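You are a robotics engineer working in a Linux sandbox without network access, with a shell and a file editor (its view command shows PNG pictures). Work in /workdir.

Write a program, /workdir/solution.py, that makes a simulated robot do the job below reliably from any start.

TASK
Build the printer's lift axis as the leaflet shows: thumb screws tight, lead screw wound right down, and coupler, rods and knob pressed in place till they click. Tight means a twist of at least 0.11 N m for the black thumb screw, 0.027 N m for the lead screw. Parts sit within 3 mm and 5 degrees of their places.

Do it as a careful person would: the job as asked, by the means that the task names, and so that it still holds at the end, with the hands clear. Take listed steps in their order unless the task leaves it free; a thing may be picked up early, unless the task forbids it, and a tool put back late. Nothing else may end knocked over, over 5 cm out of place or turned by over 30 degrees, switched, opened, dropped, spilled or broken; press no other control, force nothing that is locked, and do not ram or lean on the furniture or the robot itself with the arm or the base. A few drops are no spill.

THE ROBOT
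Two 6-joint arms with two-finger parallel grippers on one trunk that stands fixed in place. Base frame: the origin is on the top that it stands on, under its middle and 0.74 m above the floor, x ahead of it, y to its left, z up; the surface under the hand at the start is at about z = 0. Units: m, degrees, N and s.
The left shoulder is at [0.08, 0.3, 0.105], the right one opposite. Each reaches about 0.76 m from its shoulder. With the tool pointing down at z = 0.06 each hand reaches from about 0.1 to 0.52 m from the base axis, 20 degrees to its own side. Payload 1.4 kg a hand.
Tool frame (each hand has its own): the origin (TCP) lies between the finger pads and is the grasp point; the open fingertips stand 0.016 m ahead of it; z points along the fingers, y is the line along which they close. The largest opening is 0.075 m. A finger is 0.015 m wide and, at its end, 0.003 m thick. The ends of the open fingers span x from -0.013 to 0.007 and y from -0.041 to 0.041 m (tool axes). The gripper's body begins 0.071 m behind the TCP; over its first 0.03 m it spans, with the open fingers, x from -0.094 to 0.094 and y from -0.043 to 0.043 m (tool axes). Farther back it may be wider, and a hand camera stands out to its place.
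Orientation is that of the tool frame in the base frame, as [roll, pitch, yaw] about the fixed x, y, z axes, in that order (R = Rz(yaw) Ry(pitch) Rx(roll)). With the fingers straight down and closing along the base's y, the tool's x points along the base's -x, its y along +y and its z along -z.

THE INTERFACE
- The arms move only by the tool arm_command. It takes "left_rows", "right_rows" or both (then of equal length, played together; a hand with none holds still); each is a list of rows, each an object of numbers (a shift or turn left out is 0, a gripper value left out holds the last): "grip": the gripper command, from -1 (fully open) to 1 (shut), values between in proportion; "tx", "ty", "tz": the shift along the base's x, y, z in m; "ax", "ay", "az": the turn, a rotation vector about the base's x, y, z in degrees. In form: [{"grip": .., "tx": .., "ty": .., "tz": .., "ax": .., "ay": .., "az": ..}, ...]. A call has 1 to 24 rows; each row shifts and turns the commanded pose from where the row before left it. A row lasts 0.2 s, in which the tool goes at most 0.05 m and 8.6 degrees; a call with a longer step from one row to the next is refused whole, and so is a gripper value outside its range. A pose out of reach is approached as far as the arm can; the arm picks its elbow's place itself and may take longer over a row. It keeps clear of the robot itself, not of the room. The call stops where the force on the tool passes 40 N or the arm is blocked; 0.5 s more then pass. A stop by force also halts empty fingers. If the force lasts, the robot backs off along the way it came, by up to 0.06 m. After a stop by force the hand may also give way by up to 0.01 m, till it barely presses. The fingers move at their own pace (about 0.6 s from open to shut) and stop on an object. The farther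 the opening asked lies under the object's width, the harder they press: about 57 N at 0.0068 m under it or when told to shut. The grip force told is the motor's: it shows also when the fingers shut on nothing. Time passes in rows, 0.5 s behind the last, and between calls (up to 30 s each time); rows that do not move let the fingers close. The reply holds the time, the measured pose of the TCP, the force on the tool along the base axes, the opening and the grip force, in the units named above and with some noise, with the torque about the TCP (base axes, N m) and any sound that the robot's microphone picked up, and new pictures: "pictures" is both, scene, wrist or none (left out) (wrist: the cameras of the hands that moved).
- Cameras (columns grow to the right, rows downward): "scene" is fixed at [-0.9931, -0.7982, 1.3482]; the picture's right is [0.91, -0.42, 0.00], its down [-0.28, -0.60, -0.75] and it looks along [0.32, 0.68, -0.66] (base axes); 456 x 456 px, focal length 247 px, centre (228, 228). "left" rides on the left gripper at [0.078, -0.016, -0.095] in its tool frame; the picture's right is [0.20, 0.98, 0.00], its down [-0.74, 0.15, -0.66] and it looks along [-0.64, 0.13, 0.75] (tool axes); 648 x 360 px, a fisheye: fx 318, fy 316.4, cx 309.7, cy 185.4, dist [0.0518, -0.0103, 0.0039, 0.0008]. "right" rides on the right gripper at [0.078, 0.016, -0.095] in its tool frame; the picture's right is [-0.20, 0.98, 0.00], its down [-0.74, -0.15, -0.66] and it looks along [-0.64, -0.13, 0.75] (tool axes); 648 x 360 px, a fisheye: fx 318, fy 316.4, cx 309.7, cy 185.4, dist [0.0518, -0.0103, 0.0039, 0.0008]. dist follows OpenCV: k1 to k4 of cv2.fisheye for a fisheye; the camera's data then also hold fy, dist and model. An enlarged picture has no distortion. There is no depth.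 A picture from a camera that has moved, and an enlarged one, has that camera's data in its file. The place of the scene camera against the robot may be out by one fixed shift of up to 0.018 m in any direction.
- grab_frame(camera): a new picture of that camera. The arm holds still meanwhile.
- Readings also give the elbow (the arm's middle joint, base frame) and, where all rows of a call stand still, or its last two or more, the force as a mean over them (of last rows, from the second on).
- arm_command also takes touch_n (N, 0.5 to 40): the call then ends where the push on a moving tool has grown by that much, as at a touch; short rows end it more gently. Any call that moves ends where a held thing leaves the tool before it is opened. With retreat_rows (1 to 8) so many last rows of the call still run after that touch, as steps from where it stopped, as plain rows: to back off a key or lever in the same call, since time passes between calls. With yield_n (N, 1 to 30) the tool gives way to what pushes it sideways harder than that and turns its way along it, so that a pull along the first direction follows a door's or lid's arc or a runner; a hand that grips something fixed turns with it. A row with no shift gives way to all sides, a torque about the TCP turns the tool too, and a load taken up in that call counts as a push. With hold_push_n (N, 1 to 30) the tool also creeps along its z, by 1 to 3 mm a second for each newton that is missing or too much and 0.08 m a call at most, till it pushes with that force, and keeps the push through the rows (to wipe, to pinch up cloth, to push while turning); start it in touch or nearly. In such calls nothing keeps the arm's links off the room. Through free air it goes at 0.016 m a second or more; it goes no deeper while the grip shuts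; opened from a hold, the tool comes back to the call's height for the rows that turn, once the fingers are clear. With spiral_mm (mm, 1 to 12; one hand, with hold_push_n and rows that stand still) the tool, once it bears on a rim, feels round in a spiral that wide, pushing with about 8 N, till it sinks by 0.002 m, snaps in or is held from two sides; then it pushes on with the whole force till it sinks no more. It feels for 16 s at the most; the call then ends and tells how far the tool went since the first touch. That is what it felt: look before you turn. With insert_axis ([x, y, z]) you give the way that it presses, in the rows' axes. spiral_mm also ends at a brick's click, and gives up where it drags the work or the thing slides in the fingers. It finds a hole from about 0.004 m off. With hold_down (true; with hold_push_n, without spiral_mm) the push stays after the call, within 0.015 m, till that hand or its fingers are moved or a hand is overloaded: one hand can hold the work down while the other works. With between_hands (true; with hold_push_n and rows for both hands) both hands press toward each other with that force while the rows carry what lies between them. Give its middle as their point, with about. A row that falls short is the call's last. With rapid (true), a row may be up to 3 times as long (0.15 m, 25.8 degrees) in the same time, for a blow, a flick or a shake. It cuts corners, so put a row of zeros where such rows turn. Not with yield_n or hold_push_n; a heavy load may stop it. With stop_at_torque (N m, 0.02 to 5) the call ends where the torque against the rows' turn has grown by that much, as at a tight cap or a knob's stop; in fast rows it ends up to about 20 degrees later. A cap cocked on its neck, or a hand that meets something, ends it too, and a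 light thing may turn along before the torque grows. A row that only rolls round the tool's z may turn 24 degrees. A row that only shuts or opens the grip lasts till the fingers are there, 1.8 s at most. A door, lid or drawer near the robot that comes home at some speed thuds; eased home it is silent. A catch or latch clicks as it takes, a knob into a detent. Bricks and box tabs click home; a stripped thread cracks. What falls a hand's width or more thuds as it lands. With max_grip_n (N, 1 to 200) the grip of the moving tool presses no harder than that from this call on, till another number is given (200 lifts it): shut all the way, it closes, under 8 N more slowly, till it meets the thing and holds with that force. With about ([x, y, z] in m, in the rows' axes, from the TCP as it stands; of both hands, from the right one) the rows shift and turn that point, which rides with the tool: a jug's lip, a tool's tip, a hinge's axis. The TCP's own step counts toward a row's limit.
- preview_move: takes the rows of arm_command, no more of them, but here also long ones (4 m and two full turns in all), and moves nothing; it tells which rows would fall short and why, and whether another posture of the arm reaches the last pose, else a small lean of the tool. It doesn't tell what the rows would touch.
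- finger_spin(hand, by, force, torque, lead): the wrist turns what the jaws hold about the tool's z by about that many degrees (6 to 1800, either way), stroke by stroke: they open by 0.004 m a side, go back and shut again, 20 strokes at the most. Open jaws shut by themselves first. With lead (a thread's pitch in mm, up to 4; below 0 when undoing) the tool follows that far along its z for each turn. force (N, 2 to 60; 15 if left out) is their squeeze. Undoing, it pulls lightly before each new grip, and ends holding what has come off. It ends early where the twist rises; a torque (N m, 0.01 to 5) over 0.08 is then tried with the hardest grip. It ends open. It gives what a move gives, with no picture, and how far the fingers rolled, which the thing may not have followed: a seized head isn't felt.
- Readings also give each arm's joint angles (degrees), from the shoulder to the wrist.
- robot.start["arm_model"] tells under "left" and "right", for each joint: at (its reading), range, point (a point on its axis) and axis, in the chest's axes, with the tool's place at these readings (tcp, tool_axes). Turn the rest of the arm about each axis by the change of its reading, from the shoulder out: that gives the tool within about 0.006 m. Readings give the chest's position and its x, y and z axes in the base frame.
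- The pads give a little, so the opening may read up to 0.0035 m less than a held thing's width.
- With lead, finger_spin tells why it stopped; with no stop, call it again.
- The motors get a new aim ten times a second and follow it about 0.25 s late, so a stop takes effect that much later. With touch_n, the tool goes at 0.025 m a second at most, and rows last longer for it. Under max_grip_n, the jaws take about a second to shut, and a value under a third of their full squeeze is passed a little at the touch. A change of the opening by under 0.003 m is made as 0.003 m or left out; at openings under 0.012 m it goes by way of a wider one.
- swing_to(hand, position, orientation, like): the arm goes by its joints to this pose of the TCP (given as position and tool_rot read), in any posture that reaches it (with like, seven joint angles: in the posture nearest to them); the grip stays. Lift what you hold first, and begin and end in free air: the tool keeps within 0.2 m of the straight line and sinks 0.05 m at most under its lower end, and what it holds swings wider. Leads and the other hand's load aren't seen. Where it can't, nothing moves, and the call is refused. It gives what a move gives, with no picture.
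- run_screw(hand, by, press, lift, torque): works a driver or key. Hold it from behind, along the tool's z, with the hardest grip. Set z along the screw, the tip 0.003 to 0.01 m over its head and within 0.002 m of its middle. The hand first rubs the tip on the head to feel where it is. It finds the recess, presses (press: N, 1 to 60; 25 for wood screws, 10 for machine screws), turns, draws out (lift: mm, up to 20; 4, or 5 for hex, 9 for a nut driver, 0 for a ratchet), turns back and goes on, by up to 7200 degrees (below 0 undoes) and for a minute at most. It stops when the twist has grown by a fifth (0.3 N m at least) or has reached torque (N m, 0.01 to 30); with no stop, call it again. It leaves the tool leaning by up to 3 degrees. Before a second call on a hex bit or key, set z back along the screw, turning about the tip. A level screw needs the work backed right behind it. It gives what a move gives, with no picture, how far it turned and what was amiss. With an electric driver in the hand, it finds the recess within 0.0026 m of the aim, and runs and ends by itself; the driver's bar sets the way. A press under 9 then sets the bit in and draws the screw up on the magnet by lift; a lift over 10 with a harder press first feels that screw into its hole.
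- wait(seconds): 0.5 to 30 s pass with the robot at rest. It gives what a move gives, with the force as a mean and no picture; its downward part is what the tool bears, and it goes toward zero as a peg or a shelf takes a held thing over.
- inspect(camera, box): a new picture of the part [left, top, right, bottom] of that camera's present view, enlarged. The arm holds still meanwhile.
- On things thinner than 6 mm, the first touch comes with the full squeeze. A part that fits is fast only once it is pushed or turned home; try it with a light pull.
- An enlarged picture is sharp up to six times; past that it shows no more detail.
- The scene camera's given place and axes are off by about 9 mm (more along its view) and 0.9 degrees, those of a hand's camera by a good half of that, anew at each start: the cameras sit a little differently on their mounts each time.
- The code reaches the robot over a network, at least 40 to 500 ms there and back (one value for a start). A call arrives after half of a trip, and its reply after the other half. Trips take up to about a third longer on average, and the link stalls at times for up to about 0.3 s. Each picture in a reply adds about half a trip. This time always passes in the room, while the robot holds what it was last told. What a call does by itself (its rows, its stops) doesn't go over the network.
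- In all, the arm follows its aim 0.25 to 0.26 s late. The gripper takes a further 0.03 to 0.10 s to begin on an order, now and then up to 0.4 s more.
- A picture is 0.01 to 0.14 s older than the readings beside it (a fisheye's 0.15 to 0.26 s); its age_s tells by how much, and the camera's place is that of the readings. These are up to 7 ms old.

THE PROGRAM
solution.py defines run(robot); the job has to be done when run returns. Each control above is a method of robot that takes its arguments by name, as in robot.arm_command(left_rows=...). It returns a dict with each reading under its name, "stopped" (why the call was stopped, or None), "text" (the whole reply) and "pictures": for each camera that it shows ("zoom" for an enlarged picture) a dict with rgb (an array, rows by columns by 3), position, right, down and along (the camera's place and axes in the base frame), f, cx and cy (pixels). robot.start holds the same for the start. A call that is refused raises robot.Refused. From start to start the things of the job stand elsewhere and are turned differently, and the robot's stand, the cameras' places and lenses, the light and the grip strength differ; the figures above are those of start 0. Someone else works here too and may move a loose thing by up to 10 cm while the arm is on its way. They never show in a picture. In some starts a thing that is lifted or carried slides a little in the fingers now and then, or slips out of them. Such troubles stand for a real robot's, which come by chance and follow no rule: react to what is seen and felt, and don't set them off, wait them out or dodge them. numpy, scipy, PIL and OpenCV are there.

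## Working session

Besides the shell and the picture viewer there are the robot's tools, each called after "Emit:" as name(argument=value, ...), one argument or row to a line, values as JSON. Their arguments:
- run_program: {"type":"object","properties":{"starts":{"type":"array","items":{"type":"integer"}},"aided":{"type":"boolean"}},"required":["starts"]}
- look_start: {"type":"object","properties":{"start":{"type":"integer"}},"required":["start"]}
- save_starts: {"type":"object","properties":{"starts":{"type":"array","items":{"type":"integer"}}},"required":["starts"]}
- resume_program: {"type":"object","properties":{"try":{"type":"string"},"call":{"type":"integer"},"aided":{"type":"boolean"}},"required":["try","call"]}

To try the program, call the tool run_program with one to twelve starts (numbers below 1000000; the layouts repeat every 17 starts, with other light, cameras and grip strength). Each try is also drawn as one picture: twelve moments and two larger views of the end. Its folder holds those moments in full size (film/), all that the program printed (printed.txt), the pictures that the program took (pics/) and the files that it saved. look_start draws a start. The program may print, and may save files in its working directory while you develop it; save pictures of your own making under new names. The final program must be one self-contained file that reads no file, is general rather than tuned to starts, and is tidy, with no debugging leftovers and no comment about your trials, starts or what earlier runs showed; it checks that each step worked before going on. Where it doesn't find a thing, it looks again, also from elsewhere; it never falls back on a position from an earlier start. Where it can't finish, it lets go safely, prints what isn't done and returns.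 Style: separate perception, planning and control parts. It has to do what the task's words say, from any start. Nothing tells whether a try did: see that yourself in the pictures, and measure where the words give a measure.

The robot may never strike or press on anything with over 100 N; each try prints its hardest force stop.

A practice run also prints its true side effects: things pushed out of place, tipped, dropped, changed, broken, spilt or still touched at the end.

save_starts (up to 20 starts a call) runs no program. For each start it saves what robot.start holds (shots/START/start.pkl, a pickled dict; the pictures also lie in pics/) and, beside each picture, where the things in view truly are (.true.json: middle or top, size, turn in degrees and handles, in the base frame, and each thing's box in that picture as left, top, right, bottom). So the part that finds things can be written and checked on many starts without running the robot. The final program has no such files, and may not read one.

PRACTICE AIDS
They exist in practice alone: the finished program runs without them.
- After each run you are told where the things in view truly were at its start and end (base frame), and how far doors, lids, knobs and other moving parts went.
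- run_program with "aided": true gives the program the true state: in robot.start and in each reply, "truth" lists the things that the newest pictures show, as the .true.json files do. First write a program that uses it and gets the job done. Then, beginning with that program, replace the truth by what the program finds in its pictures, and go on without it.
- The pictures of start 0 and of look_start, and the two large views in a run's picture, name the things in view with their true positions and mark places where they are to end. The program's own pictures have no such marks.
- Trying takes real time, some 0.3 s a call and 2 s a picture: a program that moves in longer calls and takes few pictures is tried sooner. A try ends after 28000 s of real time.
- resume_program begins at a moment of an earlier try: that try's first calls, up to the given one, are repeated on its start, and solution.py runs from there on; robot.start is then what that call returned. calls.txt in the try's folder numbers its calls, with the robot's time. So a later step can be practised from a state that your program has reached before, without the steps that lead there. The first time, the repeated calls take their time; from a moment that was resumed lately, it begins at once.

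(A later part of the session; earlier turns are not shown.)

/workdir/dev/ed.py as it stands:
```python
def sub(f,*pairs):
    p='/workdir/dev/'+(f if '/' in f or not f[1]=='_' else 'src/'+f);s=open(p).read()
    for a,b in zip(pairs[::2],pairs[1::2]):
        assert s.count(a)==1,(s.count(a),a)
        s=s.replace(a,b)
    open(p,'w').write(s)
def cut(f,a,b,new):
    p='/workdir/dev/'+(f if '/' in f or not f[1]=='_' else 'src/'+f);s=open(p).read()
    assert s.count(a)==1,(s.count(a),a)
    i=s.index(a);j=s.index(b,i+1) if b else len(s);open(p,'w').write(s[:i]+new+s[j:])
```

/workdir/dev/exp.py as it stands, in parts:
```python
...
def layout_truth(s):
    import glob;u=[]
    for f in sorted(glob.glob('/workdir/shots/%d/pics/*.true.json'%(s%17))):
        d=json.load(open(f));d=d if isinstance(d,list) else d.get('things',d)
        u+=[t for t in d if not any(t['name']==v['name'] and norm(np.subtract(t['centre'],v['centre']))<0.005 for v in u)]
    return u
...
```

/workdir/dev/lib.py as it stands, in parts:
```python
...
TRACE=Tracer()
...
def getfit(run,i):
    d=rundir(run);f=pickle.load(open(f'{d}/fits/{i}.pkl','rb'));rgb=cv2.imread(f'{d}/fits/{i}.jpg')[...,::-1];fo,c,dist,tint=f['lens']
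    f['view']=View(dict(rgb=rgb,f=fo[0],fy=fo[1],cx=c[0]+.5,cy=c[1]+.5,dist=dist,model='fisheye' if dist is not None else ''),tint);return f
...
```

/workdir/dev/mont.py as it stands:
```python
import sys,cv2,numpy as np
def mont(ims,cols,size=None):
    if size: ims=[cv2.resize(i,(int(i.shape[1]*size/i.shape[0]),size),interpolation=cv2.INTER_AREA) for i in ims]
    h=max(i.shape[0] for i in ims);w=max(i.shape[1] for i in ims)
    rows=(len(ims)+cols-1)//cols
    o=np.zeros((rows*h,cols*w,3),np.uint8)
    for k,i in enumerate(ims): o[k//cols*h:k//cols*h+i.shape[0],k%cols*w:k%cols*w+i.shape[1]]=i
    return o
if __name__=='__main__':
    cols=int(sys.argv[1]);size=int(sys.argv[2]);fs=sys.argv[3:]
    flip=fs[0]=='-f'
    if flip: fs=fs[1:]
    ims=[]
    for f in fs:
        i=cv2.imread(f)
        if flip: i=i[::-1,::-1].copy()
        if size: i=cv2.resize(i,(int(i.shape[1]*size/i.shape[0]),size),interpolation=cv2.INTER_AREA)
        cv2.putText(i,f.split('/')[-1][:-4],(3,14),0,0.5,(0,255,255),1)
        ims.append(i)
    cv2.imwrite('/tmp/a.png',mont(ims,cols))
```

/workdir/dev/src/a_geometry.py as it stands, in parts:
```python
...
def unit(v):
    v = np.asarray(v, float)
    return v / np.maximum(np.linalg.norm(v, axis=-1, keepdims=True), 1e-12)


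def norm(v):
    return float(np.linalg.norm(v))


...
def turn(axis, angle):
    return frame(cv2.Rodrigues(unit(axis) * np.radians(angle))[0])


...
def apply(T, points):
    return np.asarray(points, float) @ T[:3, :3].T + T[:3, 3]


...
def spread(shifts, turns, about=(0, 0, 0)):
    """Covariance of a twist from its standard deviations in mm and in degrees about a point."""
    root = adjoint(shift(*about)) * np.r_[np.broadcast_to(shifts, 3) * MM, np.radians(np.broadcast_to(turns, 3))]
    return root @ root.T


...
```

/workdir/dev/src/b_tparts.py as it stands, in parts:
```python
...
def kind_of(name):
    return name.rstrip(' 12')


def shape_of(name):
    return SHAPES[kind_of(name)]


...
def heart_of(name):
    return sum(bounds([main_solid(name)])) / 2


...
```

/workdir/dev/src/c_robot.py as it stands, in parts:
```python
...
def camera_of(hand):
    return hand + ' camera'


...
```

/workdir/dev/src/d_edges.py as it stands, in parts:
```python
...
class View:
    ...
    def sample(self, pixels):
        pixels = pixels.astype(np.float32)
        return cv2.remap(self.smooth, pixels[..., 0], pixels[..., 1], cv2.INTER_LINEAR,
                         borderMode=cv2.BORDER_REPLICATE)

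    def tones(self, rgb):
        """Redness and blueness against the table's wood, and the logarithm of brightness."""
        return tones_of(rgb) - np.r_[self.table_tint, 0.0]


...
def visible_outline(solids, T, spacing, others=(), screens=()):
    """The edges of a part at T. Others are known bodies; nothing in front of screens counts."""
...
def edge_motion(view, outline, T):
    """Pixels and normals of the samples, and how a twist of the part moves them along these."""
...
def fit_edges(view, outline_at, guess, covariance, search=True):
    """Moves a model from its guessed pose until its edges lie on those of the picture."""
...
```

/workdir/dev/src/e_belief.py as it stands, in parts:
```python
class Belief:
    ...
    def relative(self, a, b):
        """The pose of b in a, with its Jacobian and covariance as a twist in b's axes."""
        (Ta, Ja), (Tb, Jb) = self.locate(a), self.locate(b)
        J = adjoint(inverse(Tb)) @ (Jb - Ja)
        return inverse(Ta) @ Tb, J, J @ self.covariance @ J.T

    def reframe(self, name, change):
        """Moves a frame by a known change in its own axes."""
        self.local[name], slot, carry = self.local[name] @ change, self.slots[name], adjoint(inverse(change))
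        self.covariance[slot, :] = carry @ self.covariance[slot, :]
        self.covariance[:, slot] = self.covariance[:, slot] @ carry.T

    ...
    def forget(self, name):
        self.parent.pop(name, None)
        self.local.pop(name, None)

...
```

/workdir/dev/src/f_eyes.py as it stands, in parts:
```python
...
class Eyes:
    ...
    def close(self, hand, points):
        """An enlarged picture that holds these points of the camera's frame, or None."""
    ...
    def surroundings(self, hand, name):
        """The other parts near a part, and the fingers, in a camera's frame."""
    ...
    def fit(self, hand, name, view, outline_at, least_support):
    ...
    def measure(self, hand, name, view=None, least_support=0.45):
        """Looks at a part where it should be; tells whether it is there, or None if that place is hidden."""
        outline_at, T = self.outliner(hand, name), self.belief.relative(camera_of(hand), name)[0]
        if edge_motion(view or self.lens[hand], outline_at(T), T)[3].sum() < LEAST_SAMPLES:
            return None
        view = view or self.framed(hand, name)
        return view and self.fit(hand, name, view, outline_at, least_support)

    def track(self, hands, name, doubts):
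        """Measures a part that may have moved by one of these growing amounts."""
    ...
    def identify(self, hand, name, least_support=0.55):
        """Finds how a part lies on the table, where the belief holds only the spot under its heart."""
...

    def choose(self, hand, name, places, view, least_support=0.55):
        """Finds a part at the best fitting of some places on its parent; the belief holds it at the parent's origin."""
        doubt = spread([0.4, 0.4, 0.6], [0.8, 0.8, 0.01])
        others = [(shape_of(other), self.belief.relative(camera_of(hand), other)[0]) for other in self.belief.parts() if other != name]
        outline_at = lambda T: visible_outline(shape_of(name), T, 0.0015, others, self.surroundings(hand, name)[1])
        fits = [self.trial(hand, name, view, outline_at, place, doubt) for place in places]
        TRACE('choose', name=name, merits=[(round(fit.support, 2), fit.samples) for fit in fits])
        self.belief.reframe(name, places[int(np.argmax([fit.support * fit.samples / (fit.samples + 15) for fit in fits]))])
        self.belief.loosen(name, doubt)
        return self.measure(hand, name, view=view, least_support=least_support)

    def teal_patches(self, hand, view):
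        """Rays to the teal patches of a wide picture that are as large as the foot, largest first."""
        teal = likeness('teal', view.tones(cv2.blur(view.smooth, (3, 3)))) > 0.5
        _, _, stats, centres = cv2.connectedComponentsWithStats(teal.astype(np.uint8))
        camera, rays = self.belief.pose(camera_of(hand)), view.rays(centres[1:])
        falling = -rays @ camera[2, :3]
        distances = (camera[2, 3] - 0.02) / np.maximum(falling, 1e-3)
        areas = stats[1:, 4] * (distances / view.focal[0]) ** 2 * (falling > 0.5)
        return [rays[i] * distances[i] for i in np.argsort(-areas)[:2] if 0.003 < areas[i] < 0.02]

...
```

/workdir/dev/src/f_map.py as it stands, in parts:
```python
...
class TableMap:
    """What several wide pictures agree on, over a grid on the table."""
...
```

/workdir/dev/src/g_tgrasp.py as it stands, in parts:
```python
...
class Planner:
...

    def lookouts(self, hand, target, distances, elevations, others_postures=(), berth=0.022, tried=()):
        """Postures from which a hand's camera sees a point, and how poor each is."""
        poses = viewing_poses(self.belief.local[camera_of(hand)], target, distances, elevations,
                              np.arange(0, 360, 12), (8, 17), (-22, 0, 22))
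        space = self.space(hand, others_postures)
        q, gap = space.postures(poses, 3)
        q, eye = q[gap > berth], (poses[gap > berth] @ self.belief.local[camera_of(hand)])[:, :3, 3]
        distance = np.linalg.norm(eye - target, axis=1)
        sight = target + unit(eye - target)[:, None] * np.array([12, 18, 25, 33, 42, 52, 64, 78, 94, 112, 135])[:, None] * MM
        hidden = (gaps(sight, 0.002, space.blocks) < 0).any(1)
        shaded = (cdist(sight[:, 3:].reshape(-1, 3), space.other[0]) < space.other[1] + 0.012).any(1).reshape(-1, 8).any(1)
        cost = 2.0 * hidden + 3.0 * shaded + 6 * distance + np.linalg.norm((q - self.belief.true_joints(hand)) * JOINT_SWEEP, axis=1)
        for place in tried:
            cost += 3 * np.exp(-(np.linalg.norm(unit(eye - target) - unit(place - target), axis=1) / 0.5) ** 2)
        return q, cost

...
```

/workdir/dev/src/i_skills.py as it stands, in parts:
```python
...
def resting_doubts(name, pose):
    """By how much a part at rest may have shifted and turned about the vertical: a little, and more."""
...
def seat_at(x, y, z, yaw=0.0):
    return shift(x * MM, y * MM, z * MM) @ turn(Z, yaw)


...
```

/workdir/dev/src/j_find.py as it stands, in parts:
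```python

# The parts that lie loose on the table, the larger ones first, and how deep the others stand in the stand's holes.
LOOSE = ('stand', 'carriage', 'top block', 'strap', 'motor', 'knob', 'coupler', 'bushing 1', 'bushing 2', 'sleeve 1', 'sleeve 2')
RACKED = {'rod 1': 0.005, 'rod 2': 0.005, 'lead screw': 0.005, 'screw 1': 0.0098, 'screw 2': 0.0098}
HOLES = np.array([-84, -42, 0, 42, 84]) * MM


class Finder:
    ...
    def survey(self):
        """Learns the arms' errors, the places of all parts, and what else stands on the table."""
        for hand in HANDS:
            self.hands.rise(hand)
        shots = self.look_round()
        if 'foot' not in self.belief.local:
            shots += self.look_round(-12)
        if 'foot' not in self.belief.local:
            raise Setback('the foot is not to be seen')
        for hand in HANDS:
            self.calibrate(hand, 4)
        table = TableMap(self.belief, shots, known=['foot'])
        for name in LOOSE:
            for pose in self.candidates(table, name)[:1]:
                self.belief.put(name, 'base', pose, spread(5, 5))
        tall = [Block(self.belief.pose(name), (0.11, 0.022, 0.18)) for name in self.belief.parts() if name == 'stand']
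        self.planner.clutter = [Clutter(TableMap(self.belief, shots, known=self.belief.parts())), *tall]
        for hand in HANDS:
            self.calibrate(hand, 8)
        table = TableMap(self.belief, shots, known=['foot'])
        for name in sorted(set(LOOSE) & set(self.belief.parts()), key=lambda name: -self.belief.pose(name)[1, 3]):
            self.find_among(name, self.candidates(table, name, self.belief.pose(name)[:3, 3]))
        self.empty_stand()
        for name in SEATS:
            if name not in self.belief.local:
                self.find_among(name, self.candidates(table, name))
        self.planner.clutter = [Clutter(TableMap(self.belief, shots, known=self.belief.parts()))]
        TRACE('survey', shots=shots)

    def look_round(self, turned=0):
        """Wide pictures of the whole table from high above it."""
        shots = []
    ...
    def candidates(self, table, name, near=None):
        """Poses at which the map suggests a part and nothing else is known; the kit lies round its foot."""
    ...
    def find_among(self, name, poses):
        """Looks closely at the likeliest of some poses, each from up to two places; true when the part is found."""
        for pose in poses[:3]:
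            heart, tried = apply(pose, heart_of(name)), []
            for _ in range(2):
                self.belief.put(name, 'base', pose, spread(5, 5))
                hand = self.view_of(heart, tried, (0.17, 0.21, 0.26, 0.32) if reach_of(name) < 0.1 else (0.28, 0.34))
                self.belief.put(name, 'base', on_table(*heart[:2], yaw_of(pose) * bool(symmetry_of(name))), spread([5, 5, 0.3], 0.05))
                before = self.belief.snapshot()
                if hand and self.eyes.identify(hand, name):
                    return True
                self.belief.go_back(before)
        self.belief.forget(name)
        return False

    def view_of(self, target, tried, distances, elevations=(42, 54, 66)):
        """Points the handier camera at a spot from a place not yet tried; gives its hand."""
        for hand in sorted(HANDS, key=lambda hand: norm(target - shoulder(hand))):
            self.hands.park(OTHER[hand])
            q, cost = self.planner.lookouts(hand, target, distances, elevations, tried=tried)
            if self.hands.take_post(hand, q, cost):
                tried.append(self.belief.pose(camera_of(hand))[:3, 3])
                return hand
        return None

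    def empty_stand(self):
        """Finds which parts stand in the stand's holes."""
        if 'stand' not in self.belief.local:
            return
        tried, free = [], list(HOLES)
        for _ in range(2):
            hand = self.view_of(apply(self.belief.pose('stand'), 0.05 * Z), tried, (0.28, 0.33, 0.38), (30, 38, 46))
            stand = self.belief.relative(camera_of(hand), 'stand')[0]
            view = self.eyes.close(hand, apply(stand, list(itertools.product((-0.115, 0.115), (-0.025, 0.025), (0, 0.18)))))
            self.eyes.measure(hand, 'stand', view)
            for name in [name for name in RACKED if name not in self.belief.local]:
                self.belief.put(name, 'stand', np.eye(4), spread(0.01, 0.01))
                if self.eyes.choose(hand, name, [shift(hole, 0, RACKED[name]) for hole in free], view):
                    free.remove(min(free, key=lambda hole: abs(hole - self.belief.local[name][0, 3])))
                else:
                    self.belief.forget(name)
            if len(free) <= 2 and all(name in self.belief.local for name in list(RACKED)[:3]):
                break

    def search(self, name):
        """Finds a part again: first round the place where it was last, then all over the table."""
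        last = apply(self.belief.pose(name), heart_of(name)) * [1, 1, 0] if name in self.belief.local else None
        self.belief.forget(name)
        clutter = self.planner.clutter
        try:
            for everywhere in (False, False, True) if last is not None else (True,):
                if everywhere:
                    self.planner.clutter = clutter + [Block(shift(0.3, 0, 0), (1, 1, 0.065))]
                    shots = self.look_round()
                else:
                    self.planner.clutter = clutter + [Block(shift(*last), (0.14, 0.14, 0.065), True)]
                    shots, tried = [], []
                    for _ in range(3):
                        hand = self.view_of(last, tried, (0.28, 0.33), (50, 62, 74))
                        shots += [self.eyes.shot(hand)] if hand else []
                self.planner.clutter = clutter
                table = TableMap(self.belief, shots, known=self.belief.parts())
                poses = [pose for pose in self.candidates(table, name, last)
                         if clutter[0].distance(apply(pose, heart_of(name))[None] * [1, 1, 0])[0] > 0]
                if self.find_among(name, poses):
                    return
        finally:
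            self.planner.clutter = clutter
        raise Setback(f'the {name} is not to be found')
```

```bash
cd /workdir/dev; cat lib.py fv.py ed.py; cat src/d_edges.py
```

```text
import glob as _g, os as _o, pickle, time, json, sys
for _f in sorted(_g.glob('/workdir/dev/src/*.py')):
    exec(compile(open(_f).read(), _f, 'exec'))
np.set_printoptions(precision=4, suppress=True, linewidth=200)
from mont import mont
def load(n): return pickle.load(open(_g.glob('/workdir/runs/%s*/log.pkl'%n)[0],'rb'))
def cam_pose(p): return frame(Rotation.from_matrix(np.array([p['right'],p['down'],p['along']]).T).as_matrix(),p['position'])
def tool_pose(s,h): return frame(Rotation.from_euler('xyz',s[h+'_tool_rot'],degrees=True).as_matrix(),s[h+'_position'])
def tint0(rgb):
    t=tones_of(cv2.blur(rgb,(5,5)))[::4,::4].reshape(-1,3)
    m=(t[:,0]>0.05)&(t[:,0]<0.45)&(t[:,1]<-0.25)&(t[:,1]>-0.8)&(t[:,2]>3.8)
    return np.median(t[m,:2],0) if m.sum()>50 else np.array([0.22,-0.45])
def draw(img,view,outline,T,col=(0,255,0),k=1):
    for p in view.project(apply(T,outline.points)):
        if np.abs(p).max()<5000: cv2.circle(img,(int(round(((p[0]+.5)*k-.5)*8)),int(round(((p[1]+.5)*k-.5)*8))),8,col,-1,cv2.LINE_AA,3)
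    return img
def show(ims,cols,size=None,flip=True,name='/tmp/a.png'):
    cv2.imwrite(name,mont([np.ascontiguousarray(i[::-1,::-1,::-1] if flip else i[...,::-1]) for i in ims],cols,size))
class Tracer:
    """dev only: text log + pickled fits"""
    def __init__(s): s.f=None; s.n=0; s.link=None; s.calls=0; s.keep=True; s.quiet=(); s.seen=[]
    def open(s): s.f=open('log.txt','w'); _o.makedirs('fits',exist_ok=True)
    def say(s,*a):
        if s.f: print('[%d %.0f]'%(s.calls,s.link.clock() if s.link else 0),*a,file=s.f,flush=True)
    def __call__(s,what,**k):
        if not s.f or what in s.quiet: return
        if what=='call':
            s.calls+=1;r=k['reply']
            s.last=r
            if 'truth' in r:
                s.truth=r['truth']
                if s.truth: s.seen.append(s.truth)
            extra=[l for l in r.get('text','').splitlines() if not l.startswith(('clock','left_','right_','chest','left joints','right joints')) and k['control'] not in('inspect','grab_frame')]
            if extra or r.get('stopped'): s.say('  reply',k['control'],{a:b for a,b in k['arguments'].items() if 'rows' not in a},r.get('stopped'),extra)
        elif what=='survey': pickle.dump(dict(shots=k['shots'],b=s.link.belief.__dict__,truth=s.seen),open('log.pkl','wb'))
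        elif what=='fit':
            f=k['fit'];d=to_twist(inverse(k['guess'])@f.pose)*[1e3,1e3,1e3,57.3,57.3,57.3]
            s.say('fit#%d'%s.n,k['hand'],k['name'],'sup %.2f n %d surprise %.1f'%(f.support,f.samples,k['surprise']),'' if k['good'] else 'BAD',d.round(1))
            if s.keep:
                v=k['view'];px=lambda T:v.project(apply(T,k['outline_at'](T).points))
                cv2.imwrite('fits/%d.jpg'%s.n,v.rgb[...,::-1],[cv2.IMWRITE_JPEG_QUALITY,97])
                pickle.dump(dict(name=k['name'],hand=k['hand'],guess=k['guess'],prior=k['prior'],pose=f.pose,info=f.information,sup=f.support,px=px(f.pose),px0=px(k['guess']),lens=(v.focal,v.centre,v.dist,v.table_tint),
                    around=[(n,inverse(s.link.belief.pose(camera_of(k['hand'])))@s.link.belief.pose(n)) for n in list(s.link.belief.local)+list(HANDS)],open={h:s.link.opening(h) for h in HANDS},cam=s.link.belief.pose(camera_of(k['hand'])),q=s.link.belief.reading[k['hand']],play=s.link.belief.play[k['hand']]),open('fits/%d.pkl'%s.n,'wb'))
            s.n+=1
        else: s.say(what,*['%s=%s'%(a,np.round(b,4) if isinstance(b,(np.ndarray,float)) else b) for a,b in k.items()])
TRACE=Tracer()
def rundir(n): return sorted(_g.glob('/workdir/runs/%s*'%n))[0]
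def getfit(run,i):
    d=rundir(run);f=pickle.load(open(f'{d}/fits/{i}.pkl','rb'));rgb=cv2.imread(f'{d}/fits/{i}.jpg')[...,::-1];fo,c,dist,tint=f['lens']
    f['view']=View(dict(rgb=rgb,f=fo[0],fy=fo[1],cx=c[0]+.5,cy=c[1]+.5,dist=dist,model='fisheye' if dist is not None else ''),tint);return f
def fit_around(f):
    others=[(shape_of(n),T) for n,T in f['around'] if n!=f['name'] and kind_of(n) in SHAPES and norm(T[:3,3]-f['pose'][:3,3])<0.2]
    return others,[(finger_bodies(f['open'][n]),T) for n,T in f['around'] if n in HANDS]
TRUE={'axis foot':'foot','lift motor':'motor','motor strap':'strap','black thumb screw':'screw','shaft coupler':'coupler','guide rod':'rod','stop sleeve':'sleeve','lift carriage':'carriage','brass bushing':'bushing','lead screw':'lead screw','top block':'top block','jog knob':'knob'}
from lib import *
# python3 fv.py RUN cols size idx...  (-n: no overlay)
a=sys.argv[1:];plain='-n' in a
if plain: a.remove('-n')
run,cols,size=a[0],int(a[1]),int(a[2]);ims=[]
for i in a[3:]:
    f=getfit(run,i);im=f['view'].rgb.copy();k=size/max(im.shape[:2]);im=cv2.resize(im,None,fx=k,fy=k,interpolation=cv2.INTER_AREA)
    if not plain:
      for key,c in(('px0',(255,0,255)),('px',(0,255,0))):
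        for p in f[key]:
            if np.abs(p).max()<5000: cv2.circle(im,tuple(int(round(((x+.5)*k-.5)*8)) for x in p),6,c,-1,cv2.LINE_AA,3)
    im=np.ascontiguousarray(im[::-1,::-1]);cv2.putText(im,'%s %s %.2f'%(i,f['name'],f['sup']),(3,14),0,0.5,(255,255,0),1);ims.append(im)
show(ims,cols,None,False)
def sub(f,*pairs):
    p='/workdir/dev/'+(f if '/' in f or not f[1]=='_' else 'src/'+f);s=open(p).read()
    for a,b in zip(pairs[::2],pairs[1::2]):
        assert s.count(a)==1,(s.count(a),a)
        s=s.replace(a,b)
    open(p,'w').write(s)
def cut(f,a,b,new):
    p='/workdir/dev/'+(f if '/' in f or not f[1]=='_' else 'src/'+f);s=open(p).read()
    assert s.count(a)==1,(s.count(a),a)
    i=s.index(a);j=s.index(b,i+1) if b else len(s);open(p,'w').write(s[:i]+new+s[j:])


# ======================================================================================
# Perception
# ======================================================================================

class View:
    """A picture with its lens; points are given in the camera's own axes."""

    def __init__(self, picture, table_tint):
        self.rgb = np.ascontiguousarray(picture['rgb'])
        self.height, self.width = self.rgb.shape[:2]
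        self.focal = np.array([picture['f'], picture.get('fy', picture['f'])], float)
        self.centre = np.array([picture['cx'], picture['cy']], float) - 0.5
        self.dist = picture.get('dist') if picture.get('model') == 'fisheye' else None
        self.table_tint = table_tint
        self.smooth = cv2.GaussianBlur(self.rgb.astype(np.float32), (0, 0), 0.8)

    def bend(self, angle):
        k, a2 = self.dist, angle * angle
        return angle * (1 + a2 * (k[0] + a2 * (k[1] + a2 * (k[2] + a2 * k[3]))))

    def project(self, points):
        points = np.asarray(points, float)
        if self.dist is None:
            return self.centre + self.focal * points[..., :2] / np.maximum(points[..., 2:], 1e-4)
        r = np.maximum(np.linalg.norm(points[..., :2], axis=-1, keepdims=True), 1e-9)
        return self.centre + self.focal * points[..., :2] / r * self.bend(np.arctan2(r, points[..., 2:]))

    def rays(self, pixels):
        xy = (np.asarray(pixels, float) - self.centre) / self.focal
        if self.dist is None:
            return unit(np.concatenate([xy, np.ones_like(xy[..., :1])], -1))
        r = np.maximum(np.linalg.norm(xy, axis=-1, keepdims=True), 1e-9)
        angle = r.copy()
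        for _ in range(6):
            angle = angle * r / self.bend(angle)
        return np.concatenate([xy / r * np.sin(angle), np.cos(angle)], -1)

    def holds(self, pixels, border=3):
        return ((pixels >= border) & (pixels < np.array([self.width, self.height]) - 1 - border)).all(-1)

    def sample(self, pixels):
        pixels = pixels.astype(np.float32)
        return cv2.remap(self.smooth, pixels[..., 0], pixels[..., 1], cv2.INTER_LINEAR,
                         borderMode=cv2.BORDER_REPLICATE)

    def tones(self, rgb):
        """Redness and blueness against the table's wood, and the logarithm of brightness."""
        return tones_of(rgb) - np.r_[self.table_tint, 0.0]


def tones_of(rgb):
    log = np.log(np.asarray(rgb, np.float32) + 4)
    return np.stack([log[..., 0] - log[..., 1], log[..., 2] - log[..., 1], log.mean(-1)], -1)


def step(value, width):
    return 0.5 + 0.5 * np.tanh(value / width)


def likeness(colour, tones):
    """How well the tones suit a material, from 0 to 1."""
    red, blue = tones[..., 0], tones[..., 1]
    if colour == 'teal':
        return step(-0.42 - red, 0.12) * step(0.72 - blue, 0.1)
    if colour in ('orange', 'red'):
        return step(red - 0.36, 0.12)
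    if colour == 'blue':
        return step(blue - 0.62, 0.15)
    if colour == 'gold':
        return step(-0.25 - blue, 0.12) * step(0.4 - red, 0.1)
    if colour in ('dark', 'white', 'alloy'):
        return step(red + 0.42, 0.1) * step(0.25 - red, 0.1) * step(blue + 0.2, 0.1) * step(0.7 - blue, 0.1)
    return np.ones(red.shape, np.float32)


VIVID = ('teal', 'orange', 'red', 'blue', 'gold')


class Outline:
    """Samples on a model's visible edges, with the material on either side of each."""

    def __init__(self, points, tangents, before, after, weight):
        self.points, self.tangents, self.weight = points, tangents, weight
        self.before, self.after = before, after

    def select(self, keep):
        return Outline(self.points[keep], self.tangents[keep], self.before[keep],
                       self.after[keep], self.weight[keep])


def trace(bodies, rays):
    """Distance, material and face normal that each ray from the camera meets first."""
    depth, normal = np.full(len(rays), np.inf), np.zeros((len(rays), 3))
    material = np.full(len(rays), '', dtype='U8')
    for solids, T in bodies:
        eye, local = inverse(T)[:3, 3], rays @ T[:3, :3]
        for solid in solids:
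            t, face = solid.cast(eye, local)
            near = t < depth
            if near.any():
                depth[near], material[near] = t[near], solid.colour
                normal[near] = solid.normals[face[near]] @ T[:3, :3].T
                if solid.holes:
                    flat = np.flatnonzero(near & (face >= len(solid.normals) - 2))
                    material[flat[solid.in_hole(eye + t[flat, None] * local[flat], face[flat])]] = 'hole'
    return depth, material, normal


def visible_outline(solids, T, spacing, others=(), screens=()):
    """The edges of a part at T. Others are known bodies; nothing in front of screens counts."""
    eye = inverse(T)[:3, 3]
    points, tangents = [], []
    for solid in solids:
        p, t = solid.edges(eye, spacing)
        distance = np.linalg.norm(p - eye, axis=1)
        seen = np.ones(len(p), bool)
        for other in solids:
            if other is not solid:
                seen &= other.cast(eye, unit(p - eye))[0] > distance - 0.9 * MM
        points.append(p[seen])
        tangents.append(t[seen])
    points, tangents = np.vstack(points), np.vstack(tangents)
    P = apply(T, points)
    distance = np.linalg.norm(P, axis=1)
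    across = unit(np.cross(P, tangents @ T[:3, :3].T)) * 0.7 * MM
    seen = np.ones(len(P), bool)
    for side in (-1, 1):
        rays = unit(P + side * across)
        seen &= trace(others, rays)[0] > distance - 3 * MM
        seen &= trace(screens, unit(P + 2 * side * across))[0] > distance + 4 * MM
    _, before, n0 = trace([(solids, T), *others], unit(P - across))
    _, after, n1 = trace([(solids, T), *others], unit(P + across))
    crease = before == after
    seen &= ~(crease & (((n0 * n1).sum(1) > 0.8) | (before == '') | (before == 'hole')))
    weight = np.where(crease, 0.35, np.where((before == 'hole') | (after == 'hole'), 0.5, 1.0))
    return Outline(points, tangents, before, after, weight).select(seen)


def edge_scores(view, outline, pixels, normals, reach):
    """For each sample, how much each place along its normal looks like its edge."""
    pitch = max(1.0, reach / 24)
    offsets = np.arange(-int(reach / pitch) - 3, int(reach / pitch) + 4) * pitch
    lines = pixels[:, None] + offsets[:, None] * normals[:, None]
    along = normals[:, None, ::-1] * [-2.0, 2.0]
    rgb = (view.sample(lines) + view.sample(lines + along) + view.sample(lines - along)) / 3
    log = np.log(rgb + 25)
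    slope = np.sqrt(((log[:, 4:-2] - log[:, 2:-4]) ** 2).mean(-1))
    tones = view.tones(rgb)
    before, after = tones[:, :-6], tones[:, 6:]
    gate = np.ones(slope.shape, np.float32)
    for own, other, inner, outer in ((outline.before, outline.after, before, after),
                                     (outline.after, outline.before, after, before)):
        for colour in set(own) - {'', 'hole'}:
            rows = own == colour
            gate[rows] *= 0.04 + 0.96 * likeness(colour, inner[rows])
            rows = rows & (other != colour) & (other != 'hole')
            contrast = inner[rows] - outer[rows]
            if colour in VIVID:
                gate[rows] *= 1 - 0.9 * likeness(colour, outer[rows])
            elif colour == 'dark':
                plain = ~np.isin(other[rows], VIVID)[:, None]
                gate[rows] *= np.where(plain, 0.03 + 0.97 * step(-0.1 - contrast[..., 2], 0.1), 1)
            elif colour in ('white', 'alloy'):
                bare = (other[rows] == '')[:, None]
                gate[rows] *= np.where(bare, 0.25 + 0.75 * step(contrast[..., 1] - 0.03, 0.04), 1)
    peak = np.zeros(slope.shape, bool)
    peak[:, 1:-1] = (slope[:, 1:-1] >= slope[:, :-2]) & (slope[:, 1:-1] > slope[:, 2:])
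    bend = np.ones_like(slope)
    bend[:, 1:-1] = np.maximum(2 * slope[:, 1:-1] - slope[:, :-2] - slope[:, 2:], 1e-6)
    places = np.tile(offsets[3:-3], (len(slope), 1))
    places[:, 1:-1] += pitch * np.clip((slope[:, 2:] - slope[:, :-2]) / (2 * bend[:, 1:-1]), -0.5, 0.5)
    score = peak * gate * slope ** 2 / (slope ** 2 + 0.06 ** 2) * np.minimum(1, 0.5 + 2 * slope)
    return places, score * view.holds(lines[:, 3:-3], 1), pitch


def edge_motion(view, outline, T):
    """Pixels and normals of the samples, and how a twist of the part moves them along these."""
    P = apply(T, outline.points)
    pixels = view.project(P)
    gradient = np.stack([(view.project(P + 1e-5 * e) - pixels) / 1e-5 for e in np.eye(3)], -1)
    across = unit(np.cross(P, outline.tangents @ T[:3, :3].T))
    direction = np.einsum('nij,nj->ni', gradient, outline.tangents @ T[:3, :3].T)
    normals = unit(direction[:, ::-1] * [-1, 1])
    normals *= np.sign(np.einsum('ni,nij,nj->n', normals, gradient, across))[:, None]
    g = np.einsum('ni,nij->nj', normals, gradient) @ T[:3, :3]
    usable = view.holds(pixels) & (P[:, 2] > 0.02) & (np.linalg.norm(direction, axis=1) * P[:, 2] > 0.15 * view.focal[0])
    return pixels, normals, np.c_[g, np.cross(outline.points, g)], usable


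class Fit:
    """A part's pose in the camera, the information on its twist, and the share of edges found."""

    def __init__(self, pose, information, support, samples):
        self.pose, self.information, self.support, self.samples = pose, information, support, samples


def fit_edges(view, outline_at, guess, covariance, search=True):
    """Moves a model from its guessed pose until its edges lie on those of the picture."""
    T, rng = guess, np.random.default_rng(0)
    prior = np.linalg.inv(covariance)
    failed = Fit(guess, np.zeros((6, 6)), 0.0, 0)
    reach = None
    for _ in range(6):
        outline = outline_at(T)
        pixels, normals, J, usable = edge_motion(view, outline, T)
        if usable.sum() < 12:
            return failed
        outline, pixels, normals, J = outline.select(usable), pixels[usable], normals[usable], J[usable]
        scale = view.focal[0] / norm(apply(T, outline.points.mean(0)))
        fine = max(0.6, 0.2 * MM * scale)
        first = reach is None
        if first:
            reach = float(np.clip(2.5 * np.sqrt(((J @ covariance) * J).sum(1)).mean(), 5 * fine, 150))
        last = not first and reach <= 5 * fine
        places, score, pitch = edge_scores(view, outline, pixels, normals, reach)
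        offset = to_twist(inverse(guess) @ T)
        blur = max(fine, reach / 10)
        starts = [np.zeros(6)]
        if search and first:
            starts += best_twists(places, score, pitch, outline.weight, J, covariance, blur, rng)
        results = [settle(places, score, outline.weight, J, prior, offset, d,
                          (2 * blur, blur, blur, max(fine, blur / 2)), fine) for d in starts]
        d, _, information, support = max(results, key=lambda r: r[1])
        T = T @ from_twist(d)
        if last:
            break
        reach = max(5 * fine, reach / 3)
    return Fit(T, information, support, len(J))


def best_twists(places, score, pitch, weight, J, covariance, blur, rng):
    """The most promising of many random twists."""
    width = 2 * int(1.2 * blur / pitch) + 1
    field = cv2.blur(cv2.dilate(score.astype(np.float32), np.ones((1, width))), (width, 1))
    field[:, [0, -1]] = 0
    rows = np.arange(len(J))[::max(1, len(J) // 150)]
    draws = rng.standard_normal((3000, 6))
    twists = draws @ np.linalg.cholesky(covariance).T
    columns = np.clip(np.rint(twists @ J[rows].T / pitch).astype(int) + score.shape[1] // 2, 0, score.shape[1] - 1)
    merit = field[rows, columns] @ weight[rows] / weight[rows].sum() - 0.002 * (draws ** 2).sum(1)
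    return list(twists[np.argsort(-merit)[:8]])


def settle(places, score, weight, J, prior, offset, d, widths, fine):
    """Alternates between choosing an edge for each sample and solving for the twist."""
    rows = np.arange(len(J))
    share = min(1.0, 14 / weight.sum())
    for width in (*widths, widths[-1]):
        pull = score * np.exp(-0.5 * ((places - (J @ d)[:, None]) / width) ** 2)
        best = pull.argmax(1)
        strength = pull[rows, best]
        w = weight * strength / (strength + 0.15) * share / (0.6 * fine) ** 2
        information = J.T @ (J * w[:, None])
        d = np.linalg.solve(information + prior, J.T @ (w * places[rows, best]) - prior @ offset)
    merit = strength @ weight / weight.sum() - 0.002 * (d + offset) @ prior @ (d + offset)
    hit = (score * (np.abs(places - (J @ d)[:, None]) < 2 * fine)).max(1) > 0.12
    return d, merit, information, float(hit @ weight / weight.sum())
```

```bash
cd /workdir/dev; cat > /tmp/t.py <<'E'
from exp import *
for s in range(17):
    t=layout_truth(s);L=[x for x in t if x['name']=='lead screw']
    if not L: print(s,'no L');continue
    L=np.array(L[0]['centre'])
    print(s,L.round(3),'rods',[((np.array(x['centre'])-L)*1e3)[:2].round().tolist() for x in t if x['name']=='guide rod'],'screws',[(((np.array(x['centre'])-L)*1e3)[:2].round().tolist(),x['tilt']) for x in t if x['name']=='black thumb screw'],'foot',[(np.round(x['centre'][:2],3).tolist(),x['yaw']) for x in t if x['name']=='axis foot'])
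E
python3 /tmp/t.py 2>&1 || (cp /tmp/t.py t.py; python3 t.py); python3 fv.py 024_start10 4 380 34 35 36 37 40 41 45 47
```

```text
Traceback (most recent call last):
  File "/tmp/t.py", line 1, in <module>
    from exp import *
ModuleNotFoundError: No module named 'exp'
0 [ 0.312 -0.17   0.073] rods [[0.0, 84.0], [0.0, 42.0]] screws [([67.0, -23.0], 90), ([48.0, -100.0], 90)] foot [([0.156, 0.019], -165.0)]
1 [ 0.362 -0.12   0.073] rods [[0.0, 84.0], [0.0, 42.0]] screws [([0.0, -42.0], 0), ([46.0, -97.0], 74)] foot [([0.179, 0.1], -87.0)]
2 [ 0.412 -0.273  0.073] rods [[0.0, 87.0], [0.0, 48.0]] screws [([0.0, -39.0], 0), ([6.0, -132.0], 90)] foot [([0.227, -0.158], -140.0)]
3 [ 0.412 -0.22   0.073] rods [[0.0, 84.0], [0.0, 42.0]] screws [([0.0, -42.0], 0), ([-6.0, -134.0], 90)] foot [([0.283, -0.061], -80.0)]
4 [ 0.362 -0.17   0.073] rods [[0.0, 84.0], [0.0, 42.0]] screws [([-37.0, -78.0], 74), ([82.0, -100.0], 90)] foot [([0.255, 0.019], -4.0)]
5 [ 0.412 -0.32   0.073] rods [[0.0, 84.0], [0.0, 42.0]] screws [([49.0, -67.0], 90), ([1.0, -174.0], 90)] foot [([0.305, -0.155], -96.0)]
6 [ 0.412 -0.22   0.073] rods [[0.0, 84.0], [0.0, 42.0]] screws [([105.0, -78.0], 90), ([12.0, -124.0], 90)] foot [([0.184, -0.09], -54.0)]
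7 [ 0.412 -0.273  0.073] rods [[0.0, 87.0], [0.0, 48.0]] screws [([-29.0, -18.0], 90), ([77.0, -98.0], 90)] foot [([0.175, -0.089], -66.0)]
8 [ 0.412 -0.12   0.073] rods [[0.0, 84.0], [0.0, 42.0]] screws [([74.0, -132.0], 90), ([82.0, -156.0], 90)] foot [([0.288, -0.011], -166.0)]
9 [ 0.412 -0.42   0.073] rods [[0.0, 84.0], [0.0, 42.0]] screws [([-54.0, -22.0], 90)] foot [([0.357, -0.237], 177.0)]
10 [ 0.362 -0.22   0.073] rods [[0.0, 84.0], [0.0, 42.0]] screws [([56.0, -20.0], 90), ([18.0, -155.0], 90)] foot [([0.245, -0.085], -101.0)]
11 [ 0.362 -0.17   0.073] rods [[0.0, 84.0], [0.0, 42.0]] screws [([0.0, -42.0], 0), ([0.0, -84.0], 0)] foot [([0.261, -0.092], 83.0)]
12 [ 0.412 -0.22   0.073] rods [[0.0, 84.0], [0.0, 42.0]] screws [([41.0, -42.0], 90), ([33.0, -89.0], 90)] foot [([0.292, -0.062], -71.0)]
13 [ 0.412 -0.22   0.073] rods [[0.0, 84.0], [0.0, 42.0]] screws [([-119.0, 11.0], 90), ([69.0, -147.0], 90)] foot [([0.242, -0.028], 42.0)]
14 [ 0.412 -0.12   0.073] rods [[0.0, 84.0], [0.0, 42.0]] screws [([-39.0, -37.0], 90), ([46.0, -71.0], 90)] foot [([0.308, -0.264], 26.0)]
15 [ 0.412 -0.22   0.073] rods [[0.0, 84.0], [0.0, 42.0]] screws [([-79.0, -23.0], 90), ([-29.0, -122.0], 90)] foot [([0.187, -0.082], -114.0)]
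16 [ 0.412 -0.12   0.073] rods [[0.0, 84.0], [0.0, 42.0]] screws [([43.0, -49.0], 90), ([34.0, -139.0], 90)] foot [([0.219, 0.089], -162.0)]
```

View /tmp/a.png

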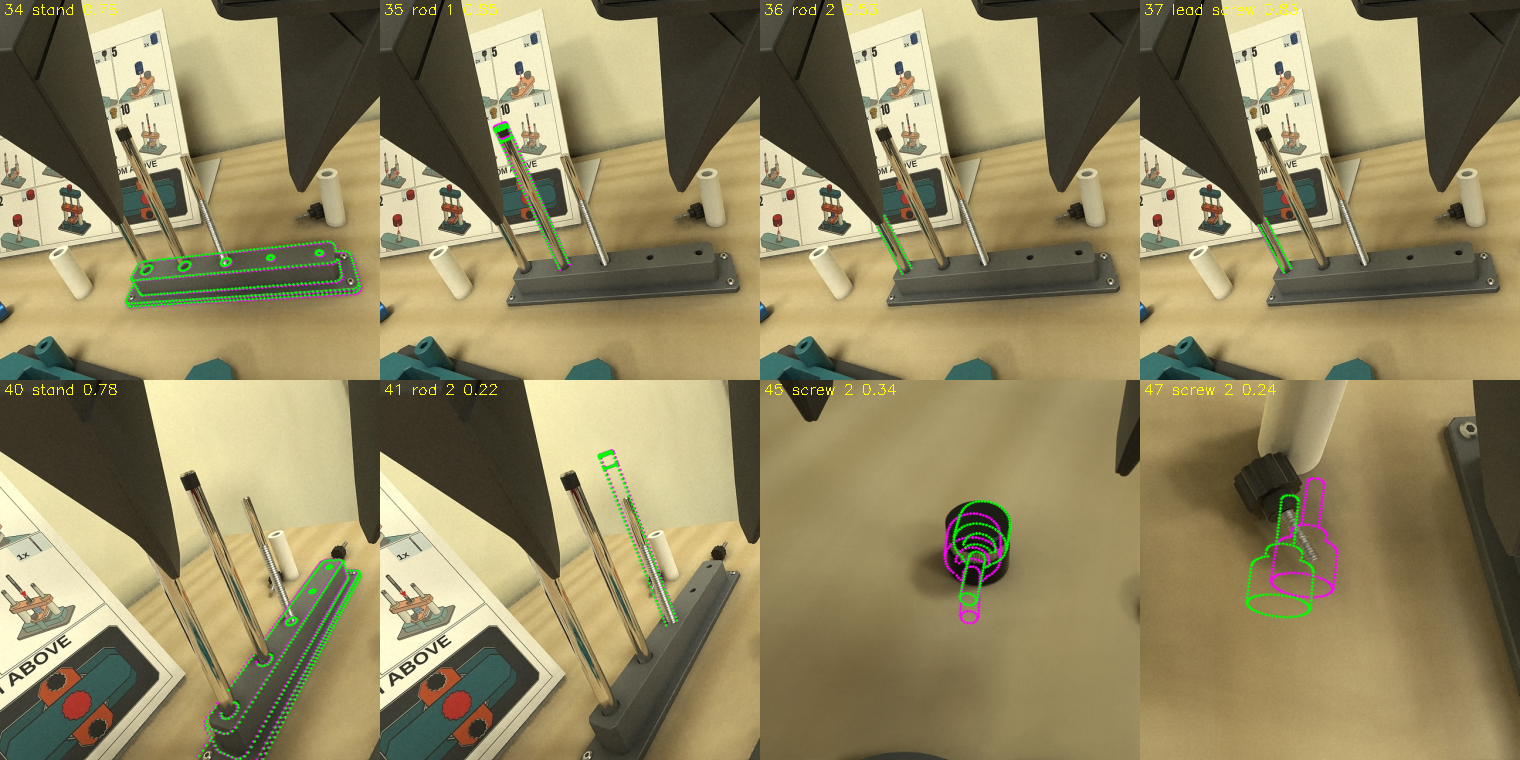

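```bash
cd /workdir/dev; python3 fv.py -n 024_start10 2 500 24 25; cp /tmp/a.png /tmp/b.png; python3 fv.py -n 024_start3 1 500 21; python3 -c "
import cv2,numpy as np
a=cv2.imread('/tmp/a.png');b=cv2.imread('/tmp/b.png');h=min(len(a),len(b));cv2.imwrite('/tmp/a.png',np.hstack([a[:h],b[:h]]))"
```

```text
(no output)
```

View /tmp/a.png

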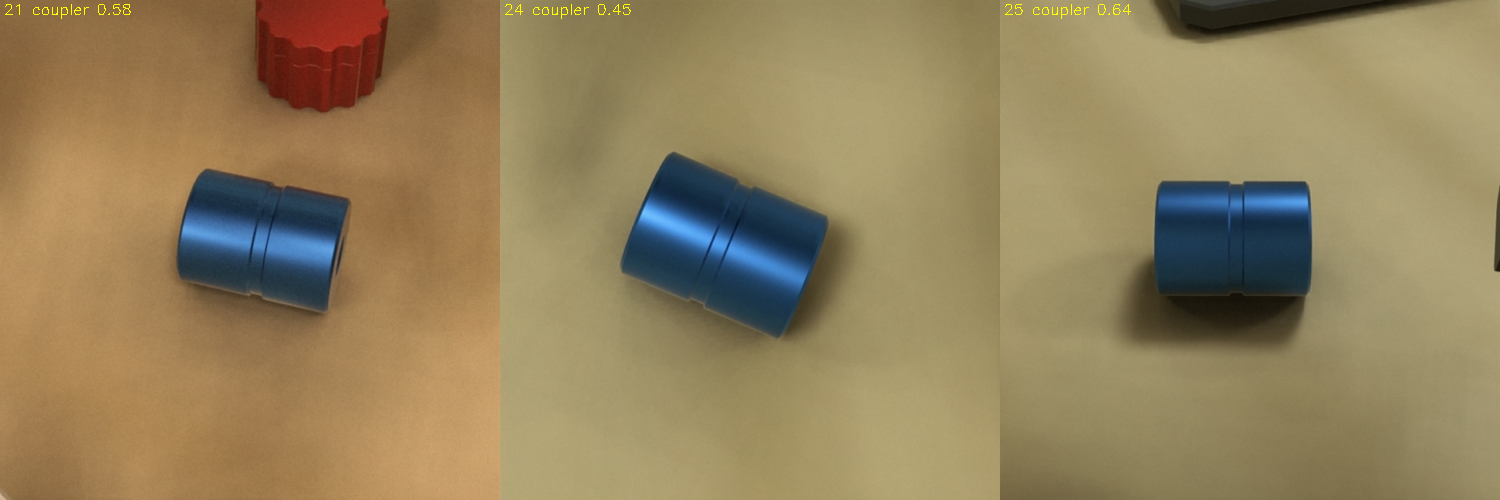

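```bash
cd /workdir/dev; cat > /tmp/e.py <<'E'
import sys;sys.path.insert(0,'/workdir/dev')
from ed import *
sub('j_find.py',
"""# The parts that lie loose on the table, the larger ones first, and how deep the others stand in the stand's holes.""",
"""# The parts that lie loose on the table, the larger ones first, and where the stand has a hole to fit each of the others.""",
"""RACKED = {'rod 1': 0.005, 'rod 2': 0.005, 'lead screw': 0.005, 'screw 1': 0.0098, 'screw 2': 0.0098}
HOLES = np.array([-84, -42, 0, 42, 84]) * MM
""","""RACKED = {'rod 1': seat_at(84, 0, 5), 'rod 2': seat_at(42, 0, 5), 'lead screw': seat_at(0, 0, 5),
          'screw 1': seat_at(-42, 0, 9.8), 'screw 2': seat_at(-84, 0, 9.8)}
LOOSE_IN_HOLE = spread([0.4, 0.4, 0.6], [1.3, 1.3, 0.01])
""",
"""        self.empty_stand()
        for name in SEATS:
            if name not in self.belief.local:
                self.find_among(name, self.candidates(table, name))
        self.planner.clutter""",
"""        self.empty_stand()
        for again in (False, True):
            if again and not set(SEATS) <= set(self.belief.local):
                shots = self.look_round()
                table = TableMap(self.belief, shots, known=['foot'])
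            for name in SEATS:
                if name not in self.belief.local:
                    self.find_among(name, self.candidates(table, name))
        self.planner.clutter""",
"""                if hand and self.eyes.identify(hand, name):
                    return True
""","""                if hand and self.eyes.identify(hand, name) and (name != 'coupler' or self.tell_ends(name)):
                    return True
""",
"""    def view_of(self, target, tried, distances, elevations=(42, 54, 66)):""",
"""    def tell_ends(self, name):
        \"\"\"Looks into the coupler's bore to tell which of its ends is which.\"\"\"
        tried = []
        for _ in range(3):
            pose = self.belief.pose(name)
            hand = self.view_of(apply(pose, heart_of(name)), tried, (0.15, 0.19, 0.24, 0.3), (22, 32, 42, 54, 70), pose[:3, 2])
            if hand and self.eyes.track([hand], name, resting_doubts(name, pose)) and self.eyes.read_bore(hand, name):
                return True
        return False

    def view_of(self, target, tried, distances, elevations=(42, 54, 66), along=None):""",
"""self.planner.lookouts(hand, target, distances, elevations, tried=tried)""","""self.planner.lookouts(hand, target, distances, elevations, tried=tried, along=along)""")
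cut('j_find.py',"""        tried, free = [], list(HOLES)""","""    def search(""","""        tried, unsure = [], list(RACKED)
        for _ in range(3):
            hand = self.view_of(apply(self.belief.pose('stand'), 0.1 * Z), tried, (0.28, 0.33, 0.38), (26, 34, 42),
                                self.belief.pose('stand')[:3, 1])
            stand = hand and self.belief.relative(camera_of(hand), 'stand')[0]
            view = hand and self.eyes.close(hand, apply(stand, list(itertools.product((-0.115, 0.115), (-0.025, 0.025), (0, 0.18)))))
            if not view or not self.eyes.measure(hand, 'stand', view):
                continue
            if len(unsure) == len(RACKED):
                self.eyes.orient_stand(hand, view, [RACKED['rod 1'], RACKED['rod 2']])
            for name in list(unsure):
                self.belief.put(name, 'stand', RACKED[name], LOOSE_IN_HOLE)
                seen = self.eyes.measure(hand, name, view)
                if not seen:
                    self.belief.forget(name)
                if seen or seen is False and kind_of(name) == 'screw':
                    unsure.remove(name)
            if not unsure:
                break

""")
cut('f_eyes.py',"""    def choose(""","""    def teal_patches""","""    def orient_stand(self, hand, view, holes):
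        \"\"\"Turns the stand in the belief so that its wide holes lie at the end where the rods are.\"\"\"
        stand, fingers = self.belief.relative(camera_of(hand), 'stand')[0], self.surroundings(hand, 'stand')[1]
        outline_at = lambda T: visible_outline(shape_of('rod'), T, 0.003, [(shape_of('stand'), stand)], fingers)
        ways = [np.eye(4), turn(Z, 180)]
        fits = [[fit_edges(view, outline_at, stand @ way @ hole, LOOSE_IN_HOLE) for hole in holes] for way in ways]
        TRACE('orient', merits=[[(round(fit.support, 2), fit.samples) for fit in these] for these in fits])
        self.belief.reframe('stand', ways[int(np.argmax([sum((fit.support - 0.35) * fit.samples for fit in these) for these in fits]))])

    def read_bore(self, hand, name):
        return True

""")
sub('g_tgrasp.py',"berth=0.022, tried=()):","berth=0.022, tried=(), along=None):",
'''"""Postures from which a hand's camera sees a point, and how poor each is."""''','''"""Postures from which a hand's camera sees a point, best along some line, and how poor each is."""''',
"""        for place in tried:
""","""        if along is not None:
            cost += 5 * (1 - np.abs(unit(eye - target) @ along))
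        for place in tried:
""")
E
python3 /tmp/e.py; python3 fv.py 024_start10 2 500 24 25; grep -n "def seat_at" src/*
```

```text
src/i_skills.py:313:def seat_at(x, y, z, yaw=0.0):
```

View /tmp/a.png

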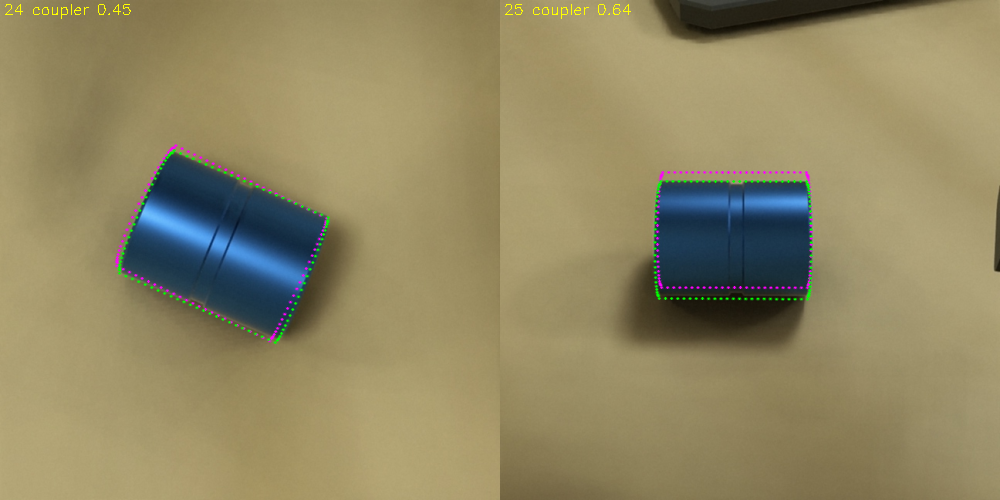

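```bash
cd /workdir/dev; cat > t.py <<'E'
from exp import *
for run,i in(('024_start10',24),('024_start10',25),('024_start3',21)):
    f=getfit(run,i);v=f['view'];o=visible_outline(shape_of('coupler'),f['pose'],0.001);px,n,J,u=edge_motion(v,o,f['pose'])
    sgn=np.where(o.before=='blue',-1,1)[:,None]
    print(run,i,v.rgb.shape,v.focal[0]/norm(f['pose'][:3,3])*1e-3,'px/mm')
    for d in(-3,0,3,6,10):
        t=v.tones(v.sample((px+sgn*d*n)[None]))[0];print(d,np.percentile(t[:,0],[10,50,90]).round(2),np.percentile(t[:,1],[10,50,90]).round(2),np.percentile(t[:,2],[10,50,90]).round(2))
E
python3 t.py
```

```text
024_start10 24 (648, 648, 3) 9.005982754207425 px/mm
-3 [-0.22 -0.02  0.01] [-0.    0.05  0.36] [4.2  4.67 4.85]
0 [-0.55 -0.08  0.  ] [0.02 0.19 0.6 ] [4.12 4.47 4.72]
3 [-0.73 -0.24 -0.03] [0.09 0.43 0.75] [4.01 4.35 4.58]
6 [-0.77 -0.4  -0.12] [0.24 0.55 0.78] [3.98 4.23 4.45]
10 [-0.78 -0.5  -0.29] [0.43 0.59 0.79] [3.96 4.17 4.39]
024_start10 25 (648, 648, 3) 7.804524427106169 px/mm
-3 [-0.06 -0.03  0.05] [-0.14  0.08  0.13] [3.1  4.9  4.99]
0 [-0.28 -0.1   0.05] [-0.13  0.23  0.41] [3.1  4.35 4.7 ]
3 [-0.68 -0.36  0.03] [-0.1   0.54  0.73] [3.28 4.1  4.46]
6 [-0.75 -0.53 -0.09] [0.14 0.66 0.78] [3.7  4.04 4.24]
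10 [-0.75 -0.67 -0.3 ] [0.34 0.71 0.79] [3.61 3.99 4.29]
024_start3 21 (648, 648, 3) 7.741576777479167 px/mm
-3 [-0.63 -0.03  0.01] [-0.01  0.13  0.64] [4.16 4.54 4.84]
0 [-0.57 -0.13  0.01] [0.05 0.29 0.68] [4.03 4.29 4.58]
3 [-0.68 -0.24 -0.07] [0.24 0.45 0.74] [3.97 4.21 4.58]
6 [-0.74 -0.39 -0.09] [0.23 0.57 0.79] [4.04 4.25 4.68]
10 [-0.77 -0.52 -0.03] [0.15 0.63 0.81] [4.02 4.19 4.66]
```

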